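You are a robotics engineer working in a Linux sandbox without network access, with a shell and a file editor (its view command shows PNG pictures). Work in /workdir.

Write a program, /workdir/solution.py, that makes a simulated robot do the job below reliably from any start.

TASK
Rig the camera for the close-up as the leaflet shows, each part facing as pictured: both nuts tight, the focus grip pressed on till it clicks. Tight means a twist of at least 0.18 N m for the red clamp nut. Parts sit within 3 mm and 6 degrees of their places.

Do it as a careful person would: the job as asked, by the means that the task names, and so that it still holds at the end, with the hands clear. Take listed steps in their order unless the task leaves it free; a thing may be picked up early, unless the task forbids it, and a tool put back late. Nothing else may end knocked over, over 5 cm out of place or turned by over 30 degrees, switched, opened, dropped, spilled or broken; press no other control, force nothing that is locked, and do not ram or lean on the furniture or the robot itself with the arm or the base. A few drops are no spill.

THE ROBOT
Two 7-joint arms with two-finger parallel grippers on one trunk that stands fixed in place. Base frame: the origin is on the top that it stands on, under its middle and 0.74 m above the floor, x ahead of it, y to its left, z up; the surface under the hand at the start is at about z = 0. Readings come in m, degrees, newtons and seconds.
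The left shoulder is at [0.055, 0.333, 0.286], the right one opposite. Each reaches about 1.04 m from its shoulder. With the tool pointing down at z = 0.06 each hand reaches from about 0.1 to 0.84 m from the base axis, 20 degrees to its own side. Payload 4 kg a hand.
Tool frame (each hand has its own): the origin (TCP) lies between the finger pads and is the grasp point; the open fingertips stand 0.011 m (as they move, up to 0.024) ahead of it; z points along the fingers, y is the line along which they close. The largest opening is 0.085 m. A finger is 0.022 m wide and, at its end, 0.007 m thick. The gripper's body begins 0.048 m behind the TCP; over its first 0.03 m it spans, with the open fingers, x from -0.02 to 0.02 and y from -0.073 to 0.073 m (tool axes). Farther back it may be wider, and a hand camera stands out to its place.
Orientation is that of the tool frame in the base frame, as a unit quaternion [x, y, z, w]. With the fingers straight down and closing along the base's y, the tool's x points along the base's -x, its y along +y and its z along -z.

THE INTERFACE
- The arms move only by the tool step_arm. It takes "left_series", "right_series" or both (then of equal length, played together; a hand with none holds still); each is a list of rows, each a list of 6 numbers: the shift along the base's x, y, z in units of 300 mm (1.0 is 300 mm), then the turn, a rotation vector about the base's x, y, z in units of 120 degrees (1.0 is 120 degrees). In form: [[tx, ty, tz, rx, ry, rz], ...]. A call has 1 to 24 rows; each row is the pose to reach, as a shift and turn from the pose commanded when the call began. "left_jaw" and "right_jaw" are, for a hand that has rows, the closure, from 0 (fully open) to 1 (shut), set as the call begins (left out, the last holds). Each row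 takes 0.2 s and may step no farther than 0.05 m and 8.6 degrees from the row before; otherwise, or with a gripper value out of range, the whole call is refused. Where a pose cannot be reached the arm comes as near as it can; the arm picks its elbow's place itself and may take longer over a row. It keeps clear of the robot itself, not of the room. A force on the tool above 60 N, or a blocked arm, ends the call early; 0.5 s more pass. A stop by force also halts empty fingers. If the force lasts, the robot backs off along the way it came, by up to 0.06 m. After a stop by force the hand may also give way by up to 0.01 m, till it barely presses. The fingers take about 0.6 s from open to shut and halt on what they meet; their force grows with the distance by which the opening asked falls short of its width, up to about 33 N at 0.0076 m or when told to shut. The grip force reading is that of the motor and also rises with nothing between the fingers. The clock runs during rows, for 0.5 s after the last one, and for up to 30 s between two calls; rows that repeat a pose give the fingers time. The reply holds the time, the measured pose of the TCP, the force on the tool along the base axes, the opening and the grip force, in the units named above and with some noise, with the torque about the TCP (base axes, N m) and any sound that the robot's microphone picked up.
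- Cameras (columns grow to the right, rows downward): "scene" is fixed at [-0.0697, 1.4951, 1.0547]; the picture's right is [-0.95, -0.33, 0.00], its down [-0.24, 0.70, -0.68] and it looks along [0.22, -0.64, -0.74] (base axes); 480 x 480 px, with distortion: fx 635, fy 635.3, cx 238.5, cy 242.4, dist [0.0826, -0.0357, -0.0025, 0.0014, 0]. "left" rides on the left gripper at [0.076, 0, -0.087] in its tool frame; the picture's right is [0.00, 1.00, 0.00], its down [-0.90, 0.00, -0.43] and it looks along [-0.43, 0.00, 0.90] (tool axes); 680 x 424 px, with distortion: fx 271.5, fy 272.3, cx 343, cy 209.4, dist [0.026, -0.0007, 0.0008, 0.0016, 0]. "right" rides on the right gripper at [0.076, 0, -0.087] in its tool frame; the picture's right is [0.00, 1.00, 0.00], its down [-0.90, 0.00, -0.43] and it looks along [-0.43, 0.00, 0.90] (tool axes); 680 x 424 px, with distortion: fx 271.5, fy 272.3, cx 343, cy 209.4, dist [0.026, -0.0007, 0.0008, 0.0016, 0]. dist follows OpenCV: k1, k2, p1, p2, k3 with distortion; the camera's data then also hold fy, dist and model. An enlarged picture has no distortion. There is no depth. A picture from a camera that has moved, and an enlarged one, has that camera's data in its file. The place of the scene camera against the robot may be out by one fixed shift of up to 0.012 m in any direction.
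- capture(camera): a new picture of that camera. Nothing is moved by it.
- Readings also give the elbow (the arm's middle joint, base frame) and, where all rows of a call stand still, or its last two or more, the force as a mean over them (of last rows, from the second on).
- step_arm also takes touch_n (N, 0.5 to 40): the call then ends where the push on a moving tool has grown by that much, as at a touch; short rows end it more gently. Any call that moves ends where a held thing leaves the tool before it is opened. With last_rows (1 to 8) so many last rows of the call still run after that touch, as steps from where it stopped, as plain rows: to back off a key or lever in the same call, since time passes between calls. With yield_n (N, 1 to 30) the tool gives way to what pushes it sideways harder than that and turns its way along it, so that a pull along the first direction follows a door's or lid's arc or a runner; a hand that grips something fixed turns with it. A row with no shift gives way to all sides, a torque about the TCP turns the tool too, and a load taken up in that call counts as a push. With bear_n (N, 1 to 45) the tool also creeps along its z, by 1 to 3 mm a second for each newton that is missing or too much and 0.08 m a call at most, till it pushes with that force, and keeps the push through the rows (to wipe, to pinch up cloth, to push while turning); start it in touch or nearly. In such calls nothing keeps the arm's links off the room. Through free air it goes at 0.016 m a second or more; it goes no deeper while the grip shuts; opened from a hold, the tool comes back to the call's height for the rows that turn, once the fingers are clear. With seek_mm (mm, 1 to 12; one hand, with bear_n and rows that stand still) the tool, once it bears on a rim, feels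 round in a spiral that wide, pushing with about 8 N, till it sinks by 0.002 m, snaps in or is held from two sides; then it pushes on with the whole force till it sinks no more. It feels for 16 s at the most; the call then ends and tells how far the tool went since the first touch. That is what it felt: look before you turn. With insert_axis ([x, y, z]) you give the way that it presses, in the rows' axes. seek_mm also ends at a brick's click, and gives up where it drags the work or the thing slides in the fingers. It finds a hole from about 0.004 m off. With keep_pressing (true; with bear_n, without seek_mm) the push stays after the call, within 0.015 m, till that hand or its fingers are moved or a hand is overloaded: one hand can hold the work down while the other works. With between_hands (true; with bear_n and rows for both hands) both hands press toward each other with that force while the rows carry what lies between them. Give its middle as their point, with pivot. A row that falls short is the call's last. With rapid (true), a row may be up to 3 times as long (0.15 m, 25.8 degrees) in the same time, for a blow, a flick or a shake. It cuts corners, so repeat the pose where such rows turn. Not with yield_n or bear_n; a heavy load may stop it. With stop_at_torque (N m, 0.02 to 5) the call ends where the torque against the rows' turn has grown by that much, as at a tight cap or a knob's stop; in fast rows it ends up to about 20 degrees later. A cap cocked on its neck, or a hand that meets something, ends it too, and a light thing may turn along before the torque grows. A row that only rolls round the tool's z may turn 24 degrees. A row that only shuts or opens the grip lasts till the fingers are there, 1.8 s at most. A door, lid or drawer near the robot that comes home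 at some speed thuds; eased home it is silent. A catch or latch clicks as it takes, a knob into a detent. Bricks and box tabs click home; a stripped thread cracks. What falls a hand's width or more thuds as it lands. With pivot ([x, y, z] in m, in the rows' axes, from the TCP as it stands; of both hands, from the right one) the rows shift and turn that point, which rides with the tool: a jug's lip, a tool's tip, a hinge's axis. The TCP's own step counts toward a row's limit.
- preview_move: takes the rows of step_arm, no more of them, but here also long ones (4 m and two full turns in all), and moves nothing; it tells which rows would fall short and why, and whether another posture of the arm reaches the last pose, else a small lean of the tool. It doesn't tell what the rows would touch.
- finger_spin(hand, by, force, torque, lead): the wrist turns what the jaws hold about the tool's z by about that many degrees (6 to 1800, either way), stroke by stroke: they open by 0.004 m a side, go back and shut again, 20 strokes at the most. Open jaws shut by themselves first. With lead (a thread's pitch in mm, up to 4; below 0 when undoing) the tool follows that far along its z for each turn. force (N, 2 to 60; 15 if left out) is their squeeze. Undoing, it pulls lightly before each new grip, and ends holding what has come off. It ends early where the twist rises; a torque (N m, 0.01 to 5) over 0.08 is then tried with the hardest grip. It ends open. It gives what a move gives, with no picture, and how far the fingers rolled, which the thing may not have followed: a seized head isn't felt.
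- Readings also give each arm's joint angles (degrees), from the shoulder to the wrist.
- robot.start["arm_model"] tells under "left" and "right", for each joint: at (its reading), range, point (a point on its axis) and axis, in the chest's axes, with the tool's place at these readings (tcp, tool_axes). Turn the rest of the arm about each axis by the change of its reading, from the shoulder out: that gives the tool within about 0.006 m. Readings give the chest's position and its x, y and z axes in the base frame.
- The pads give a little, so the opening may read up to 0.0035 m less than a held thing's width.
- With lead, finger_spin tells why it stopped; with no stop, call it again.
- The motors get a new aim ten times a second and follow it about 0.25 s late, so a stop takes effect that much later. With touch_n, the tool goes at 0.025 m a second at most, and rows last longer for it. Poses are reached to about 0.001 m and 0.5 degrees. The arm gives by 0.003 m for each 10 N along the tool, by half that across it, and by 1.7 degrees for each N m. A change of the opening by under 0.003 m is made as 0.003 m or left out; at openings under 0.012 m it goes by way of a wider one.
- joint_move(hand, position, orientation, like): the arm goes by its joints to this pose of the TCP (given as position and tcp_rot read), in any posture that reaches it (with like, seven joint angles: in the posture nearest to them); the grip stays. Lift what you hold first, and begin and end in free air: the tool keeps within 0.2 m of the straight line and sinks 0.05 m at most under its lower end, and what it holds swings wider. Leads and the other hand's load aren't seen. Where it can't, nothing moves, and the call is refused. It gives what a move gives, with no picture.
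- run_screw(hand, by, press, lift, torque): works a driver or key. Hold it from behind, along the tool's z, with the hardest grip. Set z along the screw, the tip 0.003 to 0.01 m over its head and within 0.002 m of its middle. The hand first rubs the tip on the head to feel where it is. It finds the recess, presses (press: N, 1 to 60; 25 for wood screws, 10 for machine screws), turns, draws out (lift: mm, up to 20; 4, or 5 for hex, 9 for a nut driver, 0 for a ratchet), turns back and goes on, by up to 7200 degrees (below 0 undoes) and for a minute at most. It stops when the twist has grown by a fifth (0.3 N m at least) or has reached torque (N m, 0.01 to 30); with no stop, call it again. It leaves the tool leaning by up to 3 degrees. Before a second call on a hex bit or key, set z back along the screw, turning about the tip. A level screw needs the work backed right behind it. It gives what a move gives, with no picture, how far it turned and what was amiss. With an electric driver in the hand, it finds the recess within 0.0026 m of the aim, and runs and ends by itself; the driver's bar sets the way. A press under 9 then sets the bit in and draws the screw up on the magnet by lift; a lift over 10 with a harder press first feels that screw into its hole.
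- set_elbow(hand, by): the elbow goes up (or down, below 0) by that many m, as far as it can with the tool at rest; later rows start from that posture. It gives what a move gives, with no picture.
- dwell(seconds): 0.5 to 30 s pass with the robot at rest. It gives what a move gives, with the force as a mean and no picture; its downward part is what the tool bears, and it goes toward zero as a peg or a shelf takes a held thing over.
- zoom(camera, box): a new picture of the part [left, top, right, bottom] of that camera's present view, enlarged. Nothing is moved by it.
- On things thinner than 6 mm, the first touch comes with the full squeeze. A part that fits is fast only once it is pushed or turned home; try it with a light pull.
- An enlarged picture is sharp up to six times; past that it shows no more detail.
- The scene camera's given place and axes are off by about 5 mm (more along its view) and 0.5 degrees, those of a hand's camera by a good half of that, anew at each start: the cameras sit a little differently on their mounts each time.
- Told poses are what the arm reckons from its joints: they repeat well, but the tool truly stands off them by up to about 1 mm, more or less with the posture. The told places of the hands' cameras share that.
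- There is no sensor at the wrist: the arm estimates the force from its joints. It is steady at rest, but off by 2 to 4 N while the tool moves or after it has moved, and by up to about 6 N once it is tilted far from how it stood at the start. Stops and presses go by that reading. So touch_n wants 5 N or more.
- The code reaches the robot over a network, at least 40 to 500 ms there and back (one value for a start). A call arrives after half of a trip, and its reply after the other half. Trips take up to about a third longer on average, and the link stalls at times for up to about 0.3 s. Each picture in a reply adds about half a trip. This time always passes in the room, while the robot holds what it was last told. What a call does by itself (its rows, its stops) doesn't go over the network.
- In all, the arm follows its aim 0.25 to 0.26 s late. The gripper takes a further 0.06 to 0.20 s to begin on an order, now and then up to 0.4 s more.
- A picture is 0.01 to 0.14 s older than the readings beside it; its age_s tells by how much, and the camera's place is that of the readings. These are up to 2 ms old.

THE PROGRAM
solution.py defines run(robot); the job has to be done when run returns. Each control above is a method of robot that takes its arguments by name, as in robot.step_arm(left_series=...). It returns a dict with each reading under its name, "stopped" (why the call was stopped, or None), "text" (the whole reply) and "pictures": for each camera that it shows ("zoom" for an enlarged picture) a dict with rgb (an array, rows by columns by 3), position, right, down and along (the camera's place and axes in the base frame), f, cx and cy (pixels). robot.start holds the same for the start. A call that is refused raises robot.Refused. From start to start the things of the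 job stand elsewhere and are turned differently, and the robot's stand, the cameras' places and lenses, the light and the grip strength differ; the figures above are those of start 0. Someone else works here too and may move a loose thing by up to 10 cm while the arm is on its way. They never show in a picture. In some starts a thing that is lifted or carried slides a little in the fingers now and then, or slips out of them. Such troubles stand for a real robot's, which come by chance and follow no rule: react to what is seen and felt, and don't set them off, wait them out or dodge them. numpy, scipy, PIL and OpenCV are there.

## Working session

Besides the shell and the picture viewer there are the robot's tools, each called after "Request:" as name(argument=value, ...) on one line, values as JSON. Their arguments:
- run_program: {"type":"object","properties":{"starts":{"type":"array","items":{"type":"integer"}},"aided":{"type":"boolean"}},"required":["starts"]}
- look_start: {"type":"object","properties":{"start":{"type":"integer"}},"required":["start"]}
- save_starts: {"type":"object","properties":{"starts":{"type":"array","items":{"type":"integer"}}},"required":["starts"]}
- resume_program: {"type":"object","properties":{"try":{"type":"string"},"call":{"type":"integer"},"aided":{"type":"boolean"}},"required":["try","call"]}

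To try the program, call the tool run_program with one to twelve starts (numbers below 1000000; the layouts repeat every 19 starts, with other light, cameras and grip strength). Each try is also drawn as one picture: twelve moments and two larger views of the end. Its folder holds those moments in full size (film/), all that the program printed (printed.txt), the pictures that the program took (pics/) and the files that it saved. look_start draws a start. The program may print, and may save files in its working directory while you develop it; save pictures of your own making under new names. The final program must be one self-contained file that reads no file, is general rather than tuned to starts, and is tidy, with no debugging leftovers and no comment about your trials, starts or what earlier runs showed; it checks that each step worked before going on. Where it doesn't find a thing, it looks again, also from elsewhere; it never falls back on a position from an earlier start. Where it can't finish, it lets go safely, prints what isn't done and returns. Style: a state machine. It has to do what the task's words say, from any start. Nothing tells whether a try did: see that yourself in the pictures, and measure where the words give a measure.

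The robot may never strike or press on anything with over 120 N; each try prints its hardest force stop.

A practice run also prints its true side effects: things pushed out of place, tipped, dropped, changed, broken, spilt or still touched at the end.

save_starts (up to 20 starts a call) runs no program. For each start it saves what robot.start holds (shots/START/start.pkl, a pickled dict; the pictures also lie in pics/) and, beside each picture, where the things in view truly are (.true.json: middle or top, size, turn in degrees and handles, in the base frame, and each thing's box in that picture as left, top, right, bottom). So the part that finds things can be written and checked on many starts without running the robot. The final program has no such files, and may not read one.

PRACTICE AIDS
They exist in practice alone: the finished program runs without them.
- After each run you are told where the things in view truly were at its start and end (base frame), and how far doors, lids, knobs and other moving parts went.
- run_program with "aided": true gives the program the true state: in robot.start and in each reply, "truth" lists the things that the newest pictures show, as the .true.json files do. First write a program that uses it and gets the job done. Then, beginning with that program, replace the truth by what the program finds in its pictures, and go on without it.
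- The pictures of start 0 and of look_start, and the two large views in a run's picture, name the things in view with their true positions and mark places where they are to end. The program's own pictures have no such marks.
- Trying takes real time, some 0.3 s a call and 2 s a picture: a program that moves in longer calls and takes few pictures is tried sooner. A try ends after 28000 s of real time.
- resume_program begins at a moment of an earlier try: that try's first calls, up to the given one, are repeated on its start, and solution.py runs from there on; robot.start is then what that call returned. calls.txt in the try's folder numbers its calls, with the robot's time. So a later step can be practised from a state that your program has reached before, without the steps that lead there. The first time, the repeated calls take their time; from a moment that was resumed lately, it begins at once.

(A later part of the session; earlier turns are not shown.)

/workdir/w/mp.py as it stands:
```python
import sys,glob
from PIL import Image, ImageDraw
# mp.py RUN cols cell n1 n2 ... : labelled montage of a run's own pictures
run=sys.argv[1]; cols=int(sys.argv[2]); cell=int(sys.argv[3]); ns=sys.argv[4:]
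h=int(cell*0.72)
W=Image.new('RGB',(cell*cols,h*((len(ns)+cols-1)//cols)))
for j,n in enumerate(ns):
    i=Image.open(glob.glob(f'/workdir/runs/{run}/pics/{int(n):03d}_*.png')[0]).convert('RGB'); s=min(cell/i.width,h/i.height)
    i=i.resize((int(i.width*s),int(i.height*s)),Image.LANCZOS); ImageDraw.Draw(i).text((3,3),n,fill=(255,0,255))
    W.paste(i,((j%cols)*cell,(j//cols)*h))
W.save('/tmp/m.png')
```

View /tmp/m.png

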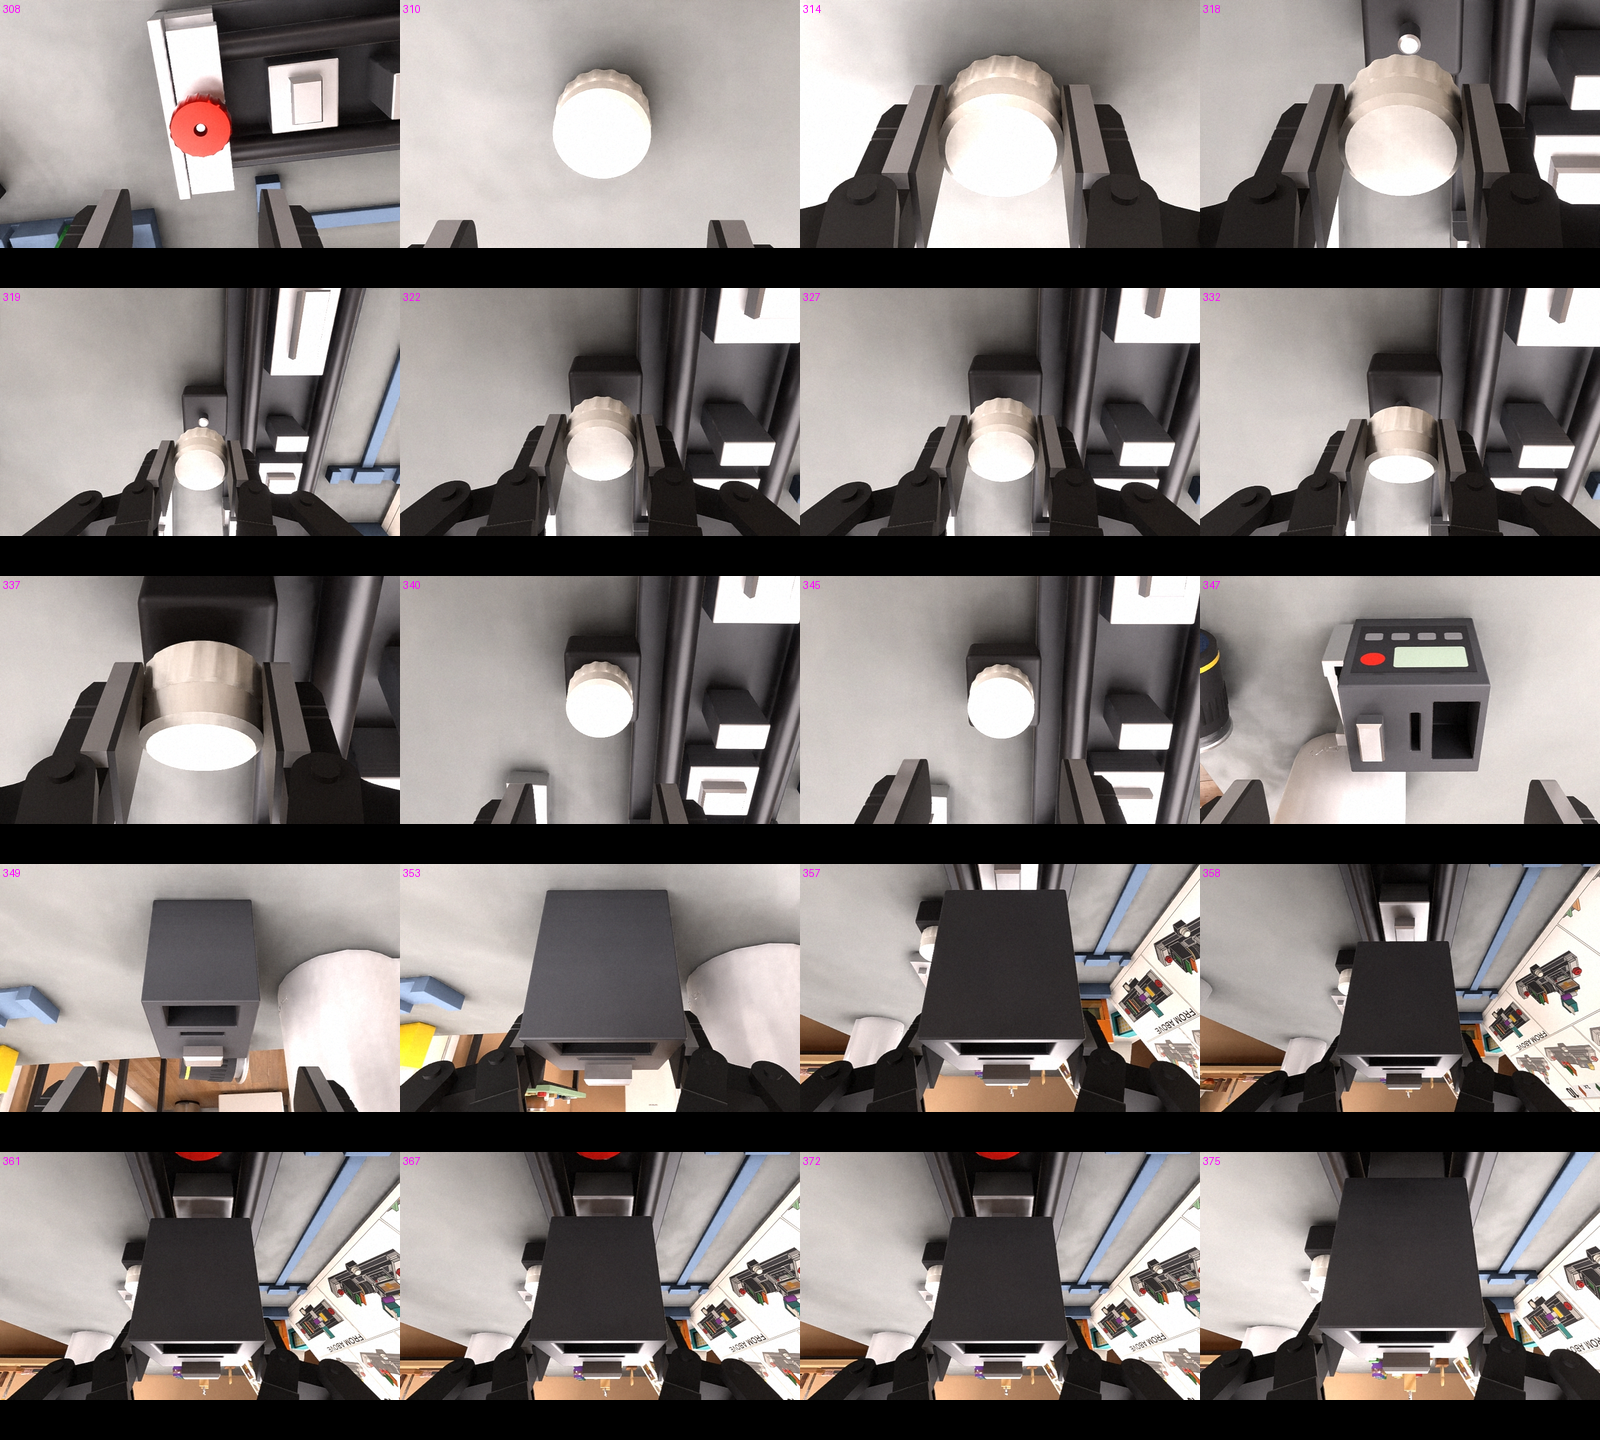

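```bash
cd /workdir; python3 w/mp.py 033_start131 4 400 378 380 382 384 388 391 392 396 400 403 407 410 414 421 464 499 504 505 619 622 627 632 694 697
```

```text
(no output)
```

View /tmp/m.png

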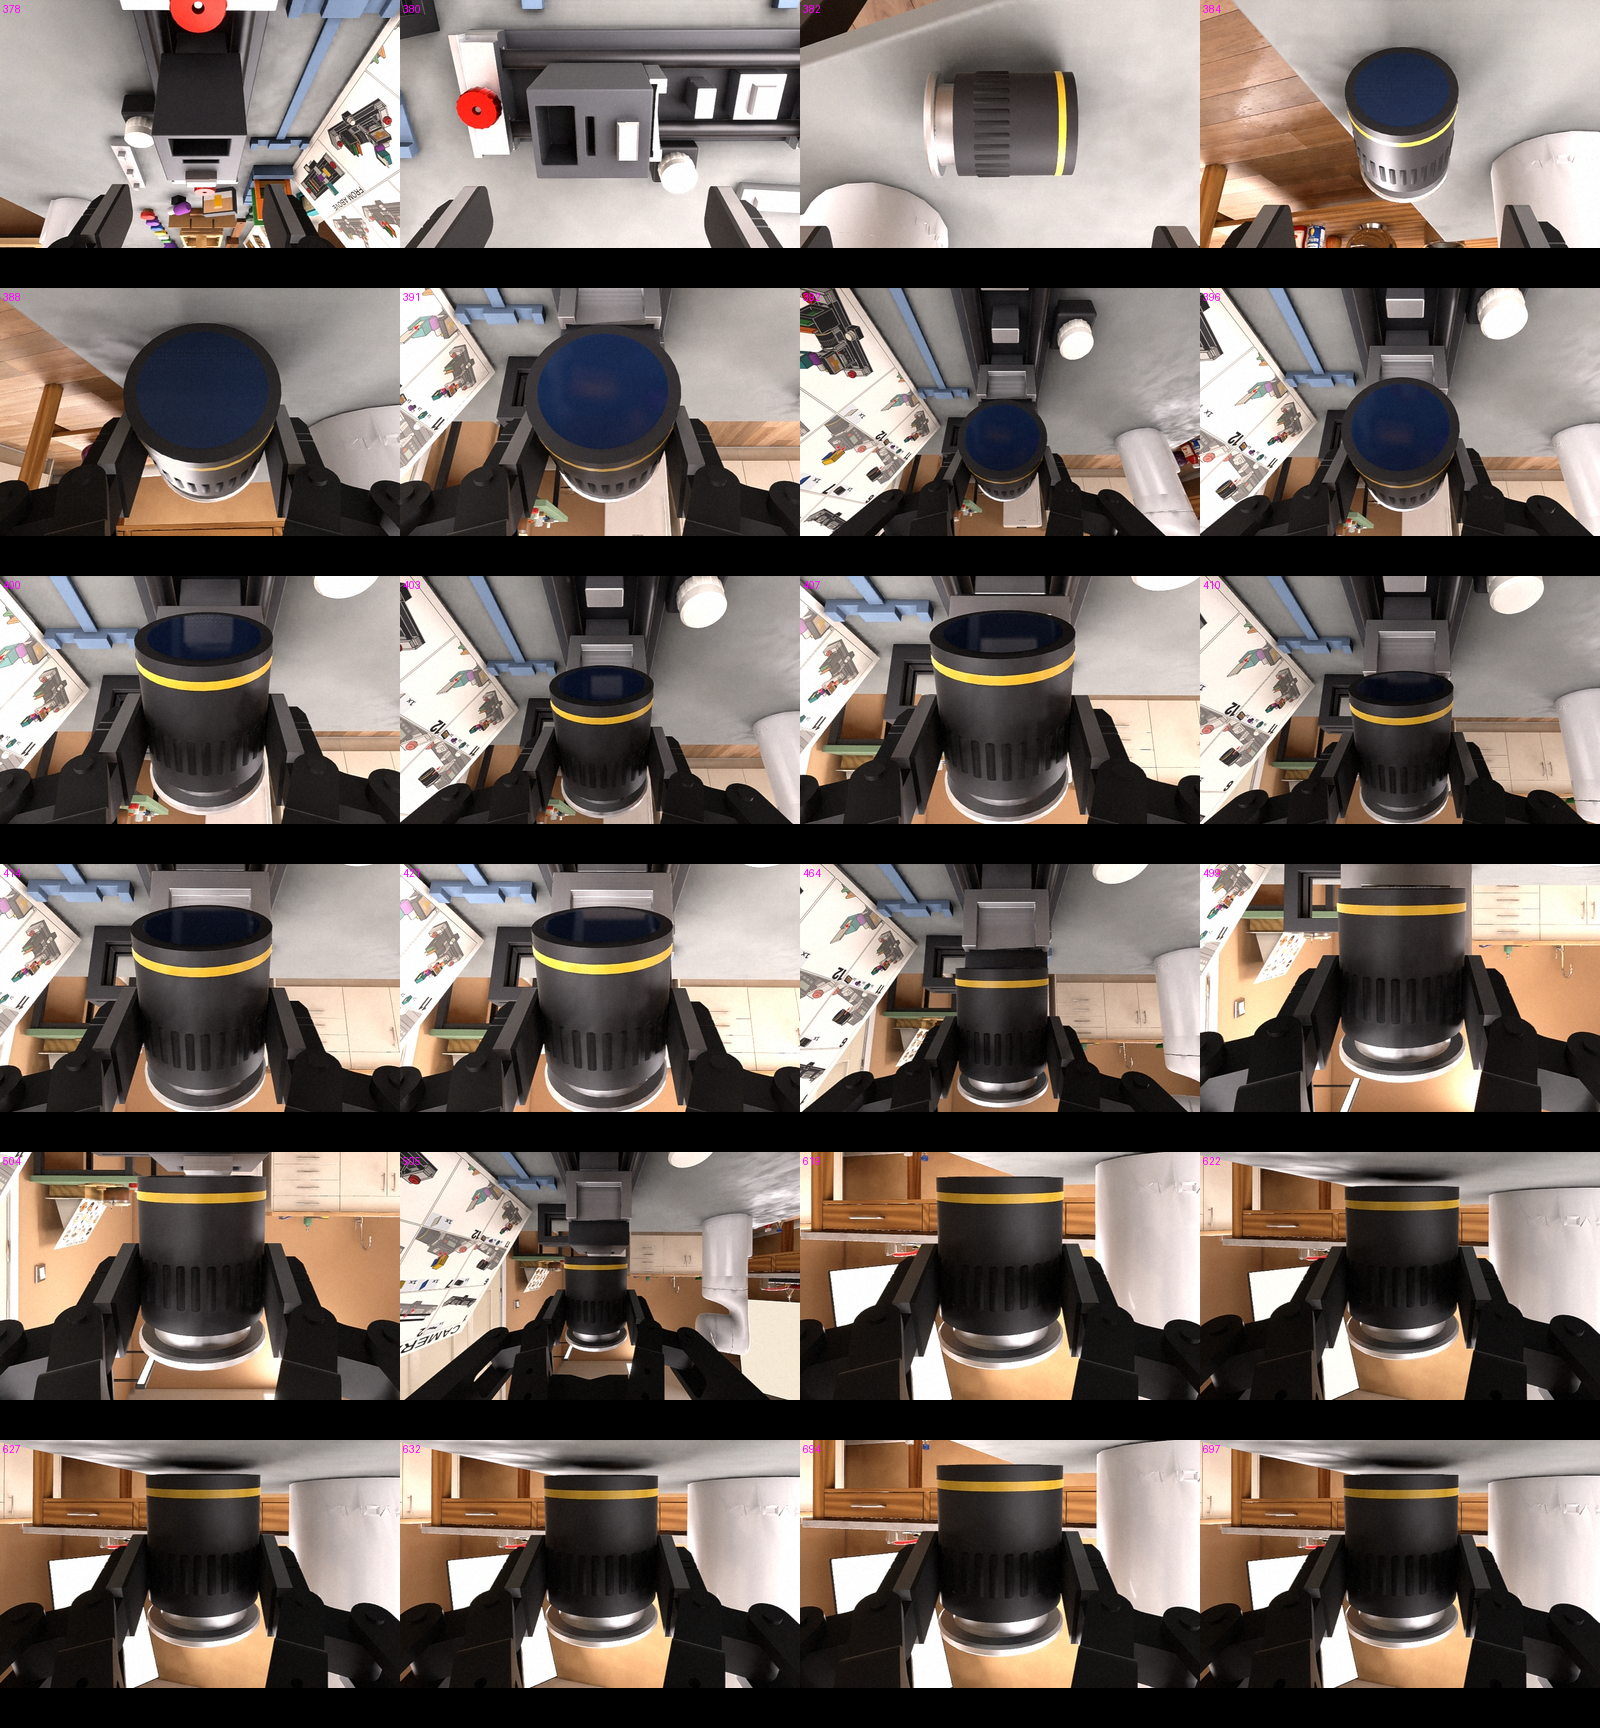

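```bash
cd /workdir; cat w/src/50_arm.py | sed -n 1,246p; cat runs/033_start131/pics/396_zoom.json
```

```text
# ---------------------------------------------------------------- the arms

UPPER_ARM, FOREARM, WRIST = 0.4208, 0.3143, 0.3095
FULL_OPENING = 0.0853
STRAIGHT_DOWN = np.diag([-1.0, 1.0, -1.0, 1.0])
TOUCHED = 'it touched something'


class Setback(Exception):
    """A step did not work out; the state machine decides what to try next."""


def fingertip(width):
    """How far the fingertips stand ahead of the TCP at an opening."""
    return math.sqrt(0.0571 ** 2 - (width / 2 - 0.005) ** 2) - 0.032


@lru_cache(maxsize=None)
def gripper_shape(millimetres, extra=0.0):
    """Fingers, links and palm at an opening; extra (mm) widens them for hiding parts of a picture."""
    inner, tip = millimetres / 2, fingertip(millimetres * MM) / MM
    solids = [box(both(20 + extra), both(40), (-100, -47), DARK)]
    for side in (-1, 1):
        def slab(half, corners):
            return (*(np.array([(x, side * y, z) for y, z in corners]) for x in both(half + extra)), DARK)
        near, far, end = inner - extra / 2, inner + 7.3 + extra, tip + 2 * extra
        solids += [slab(11, [(near, end), (far, end), (far, tip - 38), (near, tip - 38)]),
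                   slab(9, [(inner + 7, tip - 9), (far + 2, tip - 9), (far + 3, tip - 38), (inner + 7, tip - 38)]),
                   slab(19.5, [(inner + 1, end - 38), (inner + 13, end - 34), (inner + 32 + extra, end - 46),
                               (72 + extra, -90), (8, -100)])]
    return Shape(solids)


WRIST_SKIN = Shape([drum(2, (0, 0), 40, (-310, -90), DARK), box((-53, -30), both(20), (-128, -78), DARK),
                    box((38, 96), both(20), (-112, -68), DARK), box((35, 92), both(47), (-180, -130), DARK)]).skin(0.02)


@lru_cache(maxsize=None)
def hand_skin(millimetres, spacing):
    """Surface points of the whole hand: the pads first, then the rest."""
    points = gripper_shape(millimetres).skin(spacing)
    pads = points[:, 2] > fingertip(millimetres * MM) - 0.034
    rest = points[~pads]
    rest = rest[np.unique(np.round(rest / 0.009), axis=0, return_index=True)[1]]
    return points[pads], np.vstack([rest, WRIST_SKIN])


def tool_pose(position, yaw, lean=(0.0, 0.0)):
    """The tool pointing down at a yaw, then leaning about its own x and y (degrees)."""
    return pose(*position, yaw) @ STRAIGHT_DOWN @ turn([lean[0], lean[1], 0], 1)


def yaw_and_lean(tool):
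    """The inverse of tool_pose for the orientation."""
    up = -tool[2, :3]
    axis = np.cross(up, UP)
    lean = unit(axis) * math.degrees(math.atan2(np.linalg.norm(axis), up[2]))
    return yaw_of(tool @ turn(-lean, 1) @ STRAIGHT_DOWN), lean[:2]


class Arm:
    """One arm with its gripper and hand camera."""

    def __init__(self, link, side):
        self.link, self.side, self.sign = link, side, 1 if side == 'left' else -1
        self.shoulder = np.array(link.reply['chest position']) if 'chest position' in link.reply else UP * 0.2856
        base = link.robot.start['arm_model'][side]['point']
        self.shoulder = self.shoulder + [base[0][0], base[0][1], base[1][2]]
        self.lens = link.robot.start['pictures'][side]
        self.told_mount = inverse(self.tool) @ frame_of(self.lens)
        self.correction = np.eye(4)
        self.calibrated, self.casts = False, []
        self.aim, self.samples = self.tool, 1

    def reading(self, name):
        return self.link.reply[f'{self.side}_{name}']

    @property
    def tool(self):
        frame = shift(self.reading('position'))
        frame[:3, :3] = Rotation.from_quat(self.reading('tcp_rot')).as_matrix()
        return frame

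    @property
    def width(self):
        return self.reading('grip_width')

    @property
    def mount(self):
        return self.told_mount @ self.correction

    def posture(self, tool):
        """Joint angles and elbow with the elbow up, or None where the pose is out of reach."""
        wrist = tool[:3, 3] - WRIST * tool[:3, 2] - self.shoulder
        cosine = (wrist @ wrist - UPPER_ARM ** 2 - FOREARM ** 2) / (2 * UPPER_ARM * FOREARM)
        if not -0.8 < cosine < 0.975:
            return None
        bend, bearing = math.acos(cosine), math.atan2(wrist[1], wrist[0])
        lift = (math.atan2(math.hypot(*wrist[:2]), wrist[2])
                - math.atan2(FOREARM * math.sin(bend), UPPER_ARM + FOREARM * cosine))
        out, aside = (np.array([math.cos(a), math.sin(a), 0]) for a in (bearing, bearing + math.pi / 2))
        forearm = out * math.sin(lift + bend) + UP * math.cos(lift + bend)
        under = out * math.cos(lift + bend) - UP * math.sin(lift + bend)
        hand = np.array([under, aside, forearm]) @ tool[:3, :3]
        joints = np.degrees([-self.sign * bearing, lift, 0, bend, self.sign * math.atan2(hand[1, 2], hand[0, 2]),
                             math.acos(np.clip(hand[2, 2], -1, 1)), self.sign * math.atan2(-hand[2, 1], hand[2, 0])])
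        if not 12 < joints[5] < 113 or abs(joints[0]) > 150 or abs(joints[4]) > 100:
            return None
        return joints, self.shoulder + UPPER_ARM * (out * math.sin(lift) + UP * math.cos(lift))

    def links(self, tool):
        """Points along the upper arm, forearm and hand, or None where the pose is out of reach."""
        posture = self.posture(tool)
        if posture is None:
            return None
        joints = [self.shoulder, posture[1], tool[:3, 3] - WRIST * tool[:3, 2], tool[:3, 3]]
        return np.vstack([np.linspace(a, b, 6) for a, b in zip(joints, joints[1:])])

    def polar(self, tool):
        """Radius and bearing from the shoulder, height, yaw and the two leans."""
        offset, (yaw, lean) = tool[:2, 3] - self.shoulder[:2], yaw_and_lean(tool)
        return np.r_[np.hypot(*offset), math.degrees(math.atan2(offset[1], offset[0])), tool[2, 3], yaw, lean]

    def at_polar(self, radius, bearing, height, yaw, *lean):
        place = apply(pose(*self.shoulder[:2], 0, bearing), (radius, 0, height))
        return tool_pose(place, yaw, lean or (0, 0))

    def swing(self, start, goal, bulge=0.0, pace=1.0):
        """Poses on an arc round the shoulder; the hand rolls the way that keeps its last joint within range."""
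        first, last = self.polar(start), self.polar(goal)
        postures = [self.posture(at) for at in (start, goal)]
        rolls = [posture[0][6] if posture else self.sign * wrap(at[1] + 180 - at[3])
                 for posture, at in zip(postures, (first, last))]
        present = self.reading('joint angles')[6]
        if abs(wrap(present - rolls[0])) < 90:
            rolls[0] = present - wrap(present - rolls[0])
        yaw = first[3] + last[1] - first[1] - self.sign * (rolls[1] - rolls[0])
        last[3] = yaw + wrap(last[3] - yaw)
        step = last - first
        length = np.linalg.norm([abs(step[0]) + 3.2 * abs(bulge), step[2],
                                 math.radians(step[1]) * (max(first[0], last[0]) + max(bulge, 0))])
        count = int(max(length / 0.044, np.linalg.norm(step[3:]) / 7.5) / pace) + 1
        return [self.at_polar(*(first + step * t + [bulge * math.sin(math.pi * t), 0, 0, 0, 0, 0]))
                for t in np.arange(1, count + 1) / count]

    def play(self, poses, width=None, **options):
        """Runs through the poses, one a row; gives why it stopped early, or None."""
        if width is not None:
            options[f'{self.side}_jaw'] = float(np.clip(1 - width / FULL_OPENING, 0, 1))
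        for first in range(0, len(poses), 20):
            way = [self.aim] + poses[first:first + 20]
            steps = [difference(self.aim, goal) for goal in way[1:]]
            rows = [np.r_[step[:3] / 0.3, np.degrees(step[3:]) / 120].tolist() for step in steps]
            reply = self.link.call('step_arm', **{f'{self.side}_series': rows}, **options)
            distance, angle = apart(self.tool, way[-1])
            if "row's line" in (reply['stopped'] or ''):
                passed = [self.aim] + [at for ends in zip(way, way[1:]) for at in between(*ends, 0.5 * MM)]
                self.aim = min(passed, key=lambda at: np.linalg.norm(at[:3, 3] - self.reading('position')))
                return TOUCHED
            if reply['stopped'] or 'out of reach' in reply['text']:
                self.forget_aim()
                if reply['stopped'] or distance > 6 * MM or angle > 4:
                    return reply['stopped'] or 'its pose is out of reach'
            elif np.linalg.norm(self.reading('wrist_force')) > 12:
                self.aim = way[-1]
            elif distance > 4 * MM or angle > 2:
                self.forget_aim()
            else:
                self.samples += 1
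                self.aim = nudged(way[-1], difference(way[-1], self.tool) * max(1 / self.samples, 0.15))
        return None

    def forget_aim(self):
        """Rows count from the commanded pose; after a stop the measured pose is all that is known of it."""
        self.aim, self.samples = self.tool, 1

    def set_width(self, width):
        return self.play([self.aim], width)

    def raise_elbow(self):
        posture = self.posture(self.tool)
        sag = posture[1][2] - self.reading('elbow')[2] if posture else 0.0
        if sag > 0.07:
            self.link.call('set_elbow', hand=self.side, by=float(sag))

    def is_twisted(self):
        """Whether the shoulder or the wrist has drifted far out of the posture that plans are made for."""
        posture, joints = self.posture(self.tool), self.reading('joint angles')
        return abs(joints[2]) > 80 or joints[5] < 0 or bool(posture) and abs(joints[0] - posture[0][0]) > 70

    def untwist(self, tool):
        self.link.call('joint_move', hand=self.side, position=tool[:3, 3].tolist(), like=self.posture(tool)[0].tolist(),
                       orientation=Rotation.from_matrix(tool[:3, :3]).as_quat().tolist())
        self.forget_aim()

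    def look(self, points=None, margin=0.0):
        """A picture enlarged on the given points, or of the whole view; its colour cast is that of all so far."""
        size = np.array(self.lens['rgb'].shape[1::-1])
        low, high = np.zeros(2), size
        if points is not None:
            wide = View(self.lens['rgb'], self.tool @ self.mount, self.lens['f'], self.lens['cx'], self.lens['cy'])
            pixels = np.clip(wide.project(points), 0, size)
            pad = margin * wide.f / np.linalg.norm(points.mean(0) - wide.eye) + 4
            low, high = np.maximum(pixels.min(0) - pad, 0), np.minimum(pixels.max(0) + pad, size)
            half = size / 2 * np.clip(((high - low) / size).max(), 0.2, 1)
            middle = np.clip((low + high) / 2, half, size - half)
            low, high = middle - half, middle + half
        window = [int(round(value)) for value in (*low, *high)]
        picture = self.link.call('zoom', camera=self.side, box=window)['pictures']['zoom']
        tool = frame_of(picture) @ inverse(self.told_mount)
        view = View(picture['rgb'], tool @ self.mount, picture['f'], picture['cx'], picture['cy'],
                    [(gripper_shape(round(self.width / MM), 1.5), tool)], tool)
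        self.casts.append(unit(view.grey))
        view.grey = np.median(self.casts, 0) * np.linalg.norm(view.grey)
        return view


def between(start, goal, pace):
    """Evenly spaced poses on the straight way to the goal."""
    step = difference(start, goal)
    count = max(1, math.ceil(max(np.linalg.norm(step[:3]) / pace, math.degrees(np.linalg.norm(step[3:])) / 7)))
    return [nudged(start, step * (i + 1) / count) for i in range(count)]


def frame_of(picture):
    frame = shift(picture['position'])
    frame[:3, :3] = Rotation.from_matrix(np.c_[picture['right'], picture['down'], picture['along']]).as_matrix()
    return frame


class Link:
    """The robot, its latest reply and the sounds that it has heard."""

    def __init__(self, robot):
        self.robot, self.reply, self.heard = robot, robot.start, ''

    def call(self, name, **arguments):
        try:
            reply = getattr(self.robot, name)(**arguments)
        except self.robot.Refused as refusal:
            raise Setback(f'{name} was refused: {refusal}') from None
        self.reply = {**self.reply, **reply}
        self.heard += reply['text'].partition('heard:')[2].partition('\n')[0]
        return reply
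{"position": [0.371, -0.0743, 0.1879], "right": [-1.0, -0.0041, 0.0021], "down": [-0.0002, 0.4891, 0.8722], "along": [-0.0047, 0.8722, -0.4891], "f": 417.3, "cx": 362.4, "cy": 218.4, "age_s": 0.105}
```

```bash
cd /workdir; cat w/src/60_planner.py
```

```text
# ---------------------------------------------------------------- planning

PITCHES = (0, 12, -12, 24, -24, 36, -36, 48, -48, 60)
LEANS = ((0, 0), (0, 15), (0, -15), (18, 0), (-18, 0), (0, 30), (0, -30), (33, 0), (-33, 0))
CARRY_HEIGHT, BACK_OFF = 0.085, 0.08
STAGING = 3.0
PAD_POINTS = np.array(list(product(range(-10, 11, 5), [0], range(-13, 0, 3)))) * MM
# Openings to try: the margin on each side of the part (mm), the room that the hand needs (mm), and the cost.
PICK_MARGINS = ((9, 1.6, 0.0), (6, 1.6, 0.25), (4, 1.6, 0.5), (2.5, 1.0, 3.0))
RELEASE_MARGINS = ((4, 1.0, 0.0), (2.5, 1.0, 0.25))


@dataclass(frozen=True, eq=False)
class Grasp:
    """The tool's pose in a part's frame, and the part's width between the pads."""
    tool: np.ndarray
    width: float
    cost: float
    for_fitting: bool


@dataclass
class Access:
    """How the open hand gets to a grasp or away from it: its opening and the direction that leads away."""
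    opening: float
    way: np.ndarray
    straight: float
    cost: float


@dataclass
class Move:
    """One pick and place; the seat is in the host's frame, or on the table if there is no host."""
    arm: Arm
    part: Thing
    grasp: Grasp
    entry: Access
    host: Thing
    seat: np.ndarray
    exit: Access
    cost: float

    @property
    def goal(self):
        return self.host.frame @ self.seat if self.host else self.seat


def holding(hold, yaw, pitch):
    """The tool's pose for a hold from above; a leaning hand keeps its fingertips at the hold's height."""
    tip, tool = fingertip(hold.width * MM), tool_pose((0, 0, 0), hold.across + yaw, (0, pitch))
    lowest = apply(tool, [(x, 0, tip) for x in both(0.011)])[:, 2].min()
    contact = apply(tool, (-pitch / 48 * 6 * MM, 0, tip - 7 * MM))
    return shift(np.array([*hold.spot, hold.height]) * MM - (*contact[:2], lowest)) @ tool


@lru_cache(maxsize=None)
def skin_of(shape, spacing=0.012):
    return shape.skin(spacing)


def is_in_the_way(shape, tool, width):
    """Whether some of the part keeps the fingers from closing to about this width."""
    return gripper_shape(round(width / MM) + 3).distance(apply(inverse(tool), skin_of(shape, 0.004))).min() < 0


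@lru_cache(maxsize=None)
def upright_grasps(kind):
    traits = KINDS[kind]
    grasps = [Grasp(holding(hold, yaw, pitch), hold.width * MM, hold.cost, abs(pitch) <= traits.pitch)
              for hold, yaw, pitch in product(traits.holds, range(0, 360, 180 if traits.period else 30), PITCHES)]
    return [grasp for grasp in grasps if not is_in_the_way(SHAPES[kind], grasp.tool, grasp.width)]


@lru_cache(maxsize=None)
def edge_grasps(kind):
    """Grasps by the faces of a card that stands on a long edge; some are shallow enough for one in its rack."""
    (thickness, width, length), grasps = (SHAPES[kind].high - SHAPES[kind].low) / MM, []
    holds = [Hold(90, thickness, height, (0, along), cost) for along in (0, *both(length / 2 - 1))
             for height, cost in ((width - 15, 0.5), (width - 6.3, 1.5))]
    for hold, spin, yaw, pitch in product(holds, (ON_LEFT, ON_RIGHT), (0, 180), (*PITCHES, -60)):
        tool = inverse(lying(kind, spin)) @ holding(hold, yaw, pitch)
        if pad_contact(SHAPES[kind], tool, thickness * MM) >= 2:
            grasps.append(Grasp(tool, thickness * MM, hold.cost, tilt_of(tool) > 135))
    return grasps


def pad_contact(shape, tool, width):
    """How many of its points the worse pad has on the part."""
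    pads = [apply(tool, PAD_POINTS + (0, y, fingertip(width))) for y in both(width / 2)]
    return min((shape.distance(pad) < 1.2 * MM).sum() for pad in pads)


@lru_cache(maxsize=None)
def rolling_grasps(kind, aside=0.0):
    """Grasps from all round a part, with fingertips that stay off the table on whichever face it lies."""
    traits, shape, grasps = KINDS[kind], SHAPES[kind], []
    for clasp in traits.clasps:
        width = clasp.width * MM
        tip, closing = fingertip(width), (pose(yaw=90), np.eye(4), turn((1, 0, 0), 90))[clasp.axis]
        yaws = (0,) if traits.period or clasp.axis == 2 else range(0, 180, 30)
        for yaw, pitch in product(yaws, range(-165, 181, 15)):
            tool = pose(*np.array(clasp.middle) * MM, yaw) @ closing @ tool_pose((0, 0, 0), 0, (0, pitch))
            tool = tool @ pose(aside, 0, 7 * MM - tip)
            while is_in_the_way(shape, tool, width):
                tool = tool @ pose(z=-2 * MM)
            corners, way = apply(tool, [(x, 0, tip) for x in both(0.011)]), tool[:3, 2]
            tool[:3, 3] += (way < -0.1) * np.maximum(shape.low + 1.6 * MM - corners.min(0), 0)
            tool[:3, 3] -= (way > 0.1) * np.maximum(corners.max(0) - shape.high + 1.6 * MM, 0)
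            if pad_contact(shape, tool, width) >= (1 if kind in CARDS else 7):
                fits = kind in CARDS and clasp is traits.clasps[0] and abs(pitch) <= 45 and not aside
                grasps += [Grasp(tool @ pose(yaw=flip), width, 2.5 if aside else 0.5, fits) for flip in (0, 180)]
    return grasps


def lean_cost(tool):
    """What it costs to lean the hand so; infinite where it cannot lean that far."""
    lean = 180 - tilt_of(tool)
    return (lean / 26) ** 2 if lean < 62 and abs(tool[2, 1]) < 0.45 else math.inf


def is_on_edge(part):
    return part.kind in ('clamp', 'bar') and tilt_of(part.frame) > 60


class Planner:
    """Finds grasps, viewpoints and ways that the arms can take without touching anything."""

    def __init__(self, bench, arms):
        self.bench, self.arms = bench, arms
        self.rests = {arm: arm.tool for arm in arms}
        self.failed, self.dead_ends, self.awkward = [], [], set()

    def grasps(self, kind):
        """The usual grasps, more for a kind that has fallen, and off-centre ones for a kind that is hard to get at."""
        grasps = upright_grasps(kind)
        if kind in self.bench.fallen | self.awkward:
            grasps = grasps + rolling_grasps(kind) + (edge_grasps(kind) if kind in CARDS else [])
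        if kind in self.awkward:
            grasps = grasps + rolling_grasps(kind, -0.011) + rolling_grasps(kind, 0.011)
        return grasps

    def reaches(self, arm, tool):
        """Whether the arm can take the pose, clear of the resting arm and of what is tall."""
        links = arm.links(tool)
        if links is None:
            return False
        other = next(other for other in self.arms if other is not arm)
        resting = other.links(self.rests[other])
        if resting is not None and np.linalg.norm(links[:, None] - resting, axis=2).min() < 0.16:
            return False
        return nearest_gap(links[6:-5], self.bench.robot[:1] + self.bench.stands, 0.07) >= 0.07

    def gap(self, tool, width, solids, limit, spacing=3.5 * MM):
        """The hand's room among the solids, up to a limit; the robot's own body counts as wider."""
        pads, rest = (apply(tool, points) for points in hand_skin(round(width / MM), spacing))
        if pads[:, 2].min() < 0.8 * MM or rest[:, 2].min() < 6 * MM:
            return -1.0
        return min(nearest_gap(pads, solids, limit), nearest_gap(rest, solids, limit + 3 * MM) - 2 * MM,
                   nearest_gap(rest, self.bench.robot, limit + 11 * MM) - 10 * MM)

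    def access(self, arm, shape, frame, grasp, solids, margins, straight):
        """The best way to take a part at this pose, or to leave it there; it moves straight up for a stretch."""
        tool, load = frame @ grasp.tool, (shape, inverse(grasp.tool))

        def clear(poses, width, obstacles, need=MM):
            return all(self.reaches(arm, at) and self.gap(at, width, obstacles, need) >= need for at in poses)

        top = raised(tool, straight)
        if lean_cost(tool) == math.inf or not clear((tool, raised(tool, straight / 2), top), grasp.width, solids):
            return None
        ways = [way for way in (-tool[:3, 2], UP)[:2 if lean_cost(tool) > 0.02 else 1]
                if all(self.is_free(arm, raised(top, distance, way), grasp.width, solids, MM, load)
                       for distance in (0.02, 0.045, BACK_OFF))]
        joints = arm.posture(tool)[0]
        cramp = ramp(nearest_gap(apply(tool, WRIST_SKIN), self.bench.robot, 0.04), 0.04, 0.015)
        strain = lean_cost(tool) * (0.5 + 2 * cramp) + max(abs(joints[6]) - 150, 0) / 20 + max(30 - joints[5], 0) / 10
        for margin, need, cost in margins:
            opening = min(max(grasp.width + 2 * margin * MM, 0.0125), FULL_OPENING)
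            for way in ways:
                poses = [raised(tool, distance, way) for distance in (0, 0.01, 0.025, 0.05, BACK_OFF)]
                if clear(poses, opening, solids + [(shape, frame)], need * MM):
                    tightness = 2 - self.gap(tool, opening, solids, 2 * need * MM) / (need * MM)
                    pads = apply(tool, hand_skin(round(opening / MM), 0.01)[0])
                    cluttered = self.bench.clutter.query(pads)[0].min() < 7 * MM
                    return Access(opening, way, straight, cost + strain + 0.8 * tightness + 2 * cluttered)
        return None

    def entry(self, arm, part, frame, grasp):
        """The access to a part at this pose; a grasp that has failed there is left out, and its like cost more."""
        tries = [(by, tried) for by, tried, at in self.failed if apart(at, frame)[0] < 0.02]
        if (arm, grasp) in tries:
            return None
        straight = KINDS[part.kind].guide * MM + 5 * MM if part.host else 0.022 if part.kind in CARDS else 0.012
        access = self.access(arm, part.shape, frame, grasp, self.bench.solids(part), PICK_MARGINS, straight)
        return access and replace(access, cost=access.cost + sum(tried.width == grasp.width for _, tried in tries))

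    def fittings(self, part, host, seat, keep=None):
        """The ways to put a part on its seat, cheapest first, each as a move without an entry."""
        traits, solids, moves = KINDS[part.kind], self.bench.solids(part), []
        straight = (traits.guide + 15) * MM
        for arm in self.arms:
            for grasp in self.grasps(part.kind):
                if not grasp.for_fitting or keep and (arm, grasp) != keep:
                    continue
                for yaw in range(0, 360, traits.period or 30):
                    goal = raised(host.frame @ seat @ pose(yaw=yaw), traits.drop * MM)
                    access = self.access(arm, part.shape, goal, grasp, solids, RELEASE_MARGINS, straight)
                    if access:
                        flipped = part.kind in CARDS and apart(part.frame, goal)[1] > 120
                        cost = grasp.cost + access.cost + 1.5 * flipped + 0.8 * (arm.side == 'right')
                        cost += abs(arm.posture(goal @ grasp.tool)[0][6]) / 90 * (part.kind == 'nut')
                        moves.append(Move(arm, part, grasp, None, host, seat @ pose(yaw=yaw), access, cost))
        return sorted(moves, key=lambda move: move.cost)

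    def cheapest(self, fittings, frame, limit=math.inf):
        """The cheapest of the fittings that can start with the part at this pose."""
        best, entries = None, {}
        for move in fittings:
            if move.cost >= limit:
                break
            if (move.arm, move.grasp) not in entries:
                entries[move.arm, move.grasp] = self.entry(move.arm, move.part, frame, move.grasp)
            entry = entries[move.arm, move.grasp]
            if entry and move.cost + entry.cost < limit:
                whole = replace(move, entry=entry, cost=move.cost + entry.cost)
                if self.can_carry(whole, frame):
                    best, limit = whole, whole.cost
        return best

    def staging(self, part, spin, cost_from, limit=math.inf):
        """A move that lays the part on bare table, turned by `spin`; cost_from(pose, limit) prices what follows."""
        shape, solids, resting, picks = part.shape, self.bench.solids(part), lying(part.kind, spin), []
        rolls = [pose(yaw=yaw) for yaw in range(0, 360, KINDS[part.kind].period or 30)]
        for grasp in self.grasps(part.kind):
            roll = min(rolls, key=lambda roll: lean_cost(resting @ roll @ grasp.tool))
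            lean = lean_cost(resting @ roll @ grasp.tool) / 2
            for arm in self.arms if lean < math.inf else ():
                entry = self.entry(arm, part, part.frame, grasp)
                if entry:
                    cost = STAGING + grasp.cost / 2 + entry.cost + 0.4 * (arm.side == 'right')
                    picks.append((cost + lean, Move(arm, part, grasp, entry, None, roll, None, cost)))
        picks = sorted(picks, key=lambda pick: pick[0])[:8]
        floor, best, (spots, taken) = picks[0][0] if picks else math.inf, None, self.bench.free_spots(part)
        for spot, yaw in product(spots, range(0, 360, 45)):
            place = pose(*spot, 0, yaw) @ resting
            if floor < limit and taken.query(apply(place, skin_of(shape))[:, :2])[0].min() > 0.016:
                later = cost_from(place, limit - floor)
                for _, pick in picks:
                    arm, seat, cost = pick.arm, place @ pick.seat, pick.cost + later
                    access = cost < limit and self.access(arm, shape, seat, pick.grasp, solids, PICK_MARGINS, 0.012)
                    if access and cost + access.cost < limit:
                        move = replace(pick, seat=seat, exit=access, cost=cost + access.cost)
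                        if self.can_carry(move, part.frame):
                            best, limit = move, move.cost - 0.3
        return best

    def plan(self, part, host, seat):
        """The next move that brings the part toward its seat, or None."""
        def cost_from(frame, limit):
            move = self.cheapest(fittings, frame, limit)
            return move.cost if move else math.inf

        def cost_of_rolling(frame, _):
            if any(apart(frame, at)[0] < 0.05 and frame[:3, 2] @ at[:3, 2] > 0.8 for at in self.dead_ends):
                return math.inf
            rolls = [grasp for grasp in rolling_grasps(part.kind) if lean_cost(grasp.tool) < math.inf]
            entries = (self.entry(arm, part, frame, grasp) for arm, grasp in product(self.arms, rolls))
            return min((entry.cost for entry in entries if entry), default=math.inf)

        kind, fittings = part.kind, self.fittings(part, host, seat)
        direct = self.cheapest(fittings, part.frame)
        fallen = kind in self.bench.fallen and tilt_of(part.frame) > 30
        good = direct and (kind in CARDS or direct.cost < fittings[0].cost + STAGING)
        if good or not fittings or kind in CARDS and not fallen:
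            return direct
        for spin in KINDS[kind].falls if kind in CARDS else (STANDING,):
            direct = self.staging(part, spin, cost_from, direct.cost if direct else math.inf) or direct
        if direct or not fallen:
            return direct
        self.dead_ends.append(part.frame)
        moves = [(move.cost + 4 * (spin not in SIDES), move) for spin in KINDS[kind].falls
                 for move in [self.staging(part, spin, cost_of_rolling)] if move]
        return min(moves, key=lambda pair: pair[0])[1] if moves else None

    def clearing(self, part, host, seat):
        """A move that takes a loose neighbour out of the way to the part or to its seat, or None."""
        places = np.array([part.centre, (host.frame @ seat)[:3, 3]])

        def nearness(point):
            return np.linalg.norm(places - point, axis=1).min()

        def cost_from(frame, _):
            return 0.0 if nearness(frame[:3, 3]) > 0.17 else math.inf

        loose = [thing for thing in self.bench.things
                 if thing is not part and not thing.host and KINDS[thing.kind].holds and thing.kind not in CARDS]
        for other in sorted(loose, key=lambda thing: nearness(thing.centre))[:4]:
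            self.bench.things.remove(other)
            helps = self.plan(part, host, seat)
            self.bench.things.append(other)
            move = helps and self.staging(other, STANDING, cost_from)
            if move:
                return move
        return None

    def tipping_paths(self, part):
        """Places and shifts for the fingertips that tip a flat part off its edge, toward its underside first."""
        across = unit(np.cross(part.frame[:3, 1], UP))
        height = self.bench.top_of(part) - 5 * MM
        return [((*(apply(part.frame, (*np.array(hold.spot) * MM, 0.007)) - way * 0.026)[:2], height), way * 0.03)
                for way in sorted((across, -across), key=lambda way: way @ part.frame[:3, 2])
                for hold in KINDS[part.kind].holds]

    def drawing_paths(self, part, skip):
        """Places and shifts for the fingertips that bear on a part and draw it into the open, but for the best few."""
        def tightness(length):
            end = skin[:, :2] + length[:2]
            return 0.3 * min(np.linalg.norm(spot - end.mean(0)) for spot in spots) - taken.query(end)[0].mean()

        skin, solids = apply(part.frame, skin_of(part.shape, 0.004)), self.bench.solids(part)
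        (spots, taken), snug = self.bench.free_spots(part), nearest_gap(skin, solids, 0.0) - 2 * MM
        lengths = [pose(yaw=yaw)[:3, 0] * distance for yaw in range(0, 360, 30) for distance in (0.015, 0.04)]
        lengths = sorted((length for length in lengths
                          if all(nearest_gap(skin + length * share, solids, 0.0) > snug for share in (0.3, 0.6, 1))),
                         key=tightness)
        places = []
        for offset in ((0, 0), (0.01, 0), (-0.01, 0), (0, 0.01), (0, -0.01)):
            under = np.linalg.norm(skin[:, :2] - part.centre[:2] - offset, axis=1) < 0.009
            places += [(*(part.centre[:2] + offset), skin[under, 2].max() - 2 * MM)] if under.any() else []
        return [(place, length) for length in lengths[skip:] + lengths[:skip] for place in places]

    def stroke(self, part, skip):
        """The arm, the first pose and the shift of a free stroke with the shut fingertips over a part, or None."""
        solids = self.bench.solids(part)
        paths = self.tipping_paths(part) if is_on_edge(part) else self.drawing_paths(part, skip)
        for (place, length), lean, roll, arm in product(paths, LEANS[:5], (0, 45, -45, 90, -90, 135, -135), self.arms):
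            start = tool_pose(place, arm.polar(shift(place))[1] + 180 + roll, lean) @ pose(z=-fingertip(0))
            start = raised(start, place[2] - apply(start, hand_skin(0, 0.01)[0])[:, 2].min())
            poses = [shift(step) @ start for step in (length, length / 2, 0 * UP, 0.02 * UP, 0.04 * UP)]
            if all(self.is_free(arm, at, 0.0, solids, MM) for at in poses):
                return arm, start, length
        return None

    def is_free(self, arm, tool, width, solids, room, load=None):
        """Whether the hand, with its (shape, pose in the tool's frame) load, has this much room."""
        if not self.reaches(arm, tool) or self.gap(tool, width, solids, room, 0.01) < room:
            return False
        return not load or nearest_gap(apply(tool @ load[1], skin_of(load[0])), solids, room) >= room

    def can_carry(self, move, frame):
        """Whether there is a free way for a move's part from this pose to its goal."""
        grasp, part = move.grasp, move.part
        start = raised(raised(frame @ grasp.tool, move.entry.straight), BACK_OFF / 2, move.entry.way)
        goal = raised(move.goal @ grasp.tool, move.exit.straight + 0.01)
        load = part.shape, inverse(grasp.tool)
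        return bool(self.route(move.arm, start, goal, grasp.width, self.bench.solids(part), load))

    def route(self, arm, start, goal, width, solids, load=None):
        """Poses that lead up, round the shoulder and down to the goal, or None."""
        def free(poses, room):
            return all(self.is_free(arm, at, width, solids, room, load) for at in poses)

        def tops(end, height, shifts):
            """The poses that can be reached in a straight line from an end, higher and farther in or out."""
            hanging = end[2, 3] - apply(end @ load[1], load[0].corners)[:, 2].min() if load else 0.025
            radius, bearing, z, yaw, *lean = arm.polar(end)
            z = max(z, height + hanging)
            options = (arm.at_polar(radius + out, bearing, z, yaw, *(lean if abs(out) < 0.1 else ())) for out in shifts)
            return [top for top in options if free(between(end, top, 0.025), MM)]

        def can_swing(ends, bulge):
            fine = arm.swing(*ends, bulge, 0.5)
            return all(map(arm.posture, fine)) and free(fine[1:-2], 0.012) and free(fine[:1] + fine[-2:], 3 * MM)

        def joined(ends, bulge):
            poses = between(start, ends[0], 0.04) + arm.swing(*ends, bulge) + between(ends[1], goal, 0.04)
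            return [at for at, last in zip(poses, [start] + poses) if not np.allclose(at, last)] or [goal]

        if apart(start, goal)[0] < 0.06 and apart(start, goal)[1] < 30 and free(between(start, goal, 0.01), 2 * MM):
            return between(start, goal, 0.03)
        for shifts in ((0,), (0, -0.06, 0.06, -0.15, 0.15)):
            for height in CARRY_HEIGHT + np.array([0, 0.03, 0.06, 0.09, 0.13, 0.17, 0.22]):
                for ends in product(tops(start, height, shifts), tops(goal, height, shifts)):
                    for bulge in (0, 0.07, -0.07, 0.14, -0.14):
                        if can_swing(ends, bulge):
                            return joined(ends, bulge)
        return None

    def vantage(self, arm, target, distance, yaw, solids, load=None):
        """A free pose from which the camera sees the target, as near as can be to the wish."""
        wishes = [(farther / 0.04 + abs(aside) / 25 + math.hypot(*tilt) / 14, farther, aside, tilt)
                  for farther in (0, 0.04, 0.09) for aside in range(-40, 41, 20)
                  for tilt in LEANS]
        for _, farther, aside, tilt in sorted(wishes, key=lambda wish: wish[0]):
            tool = tool_pose(target, yaw + aside, tilt) @ pose(z=-distance - farther)
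            if self.is_free(arm, tool, FULL_OPENING, solids, 0.014, load):
                return tool
        return None
```

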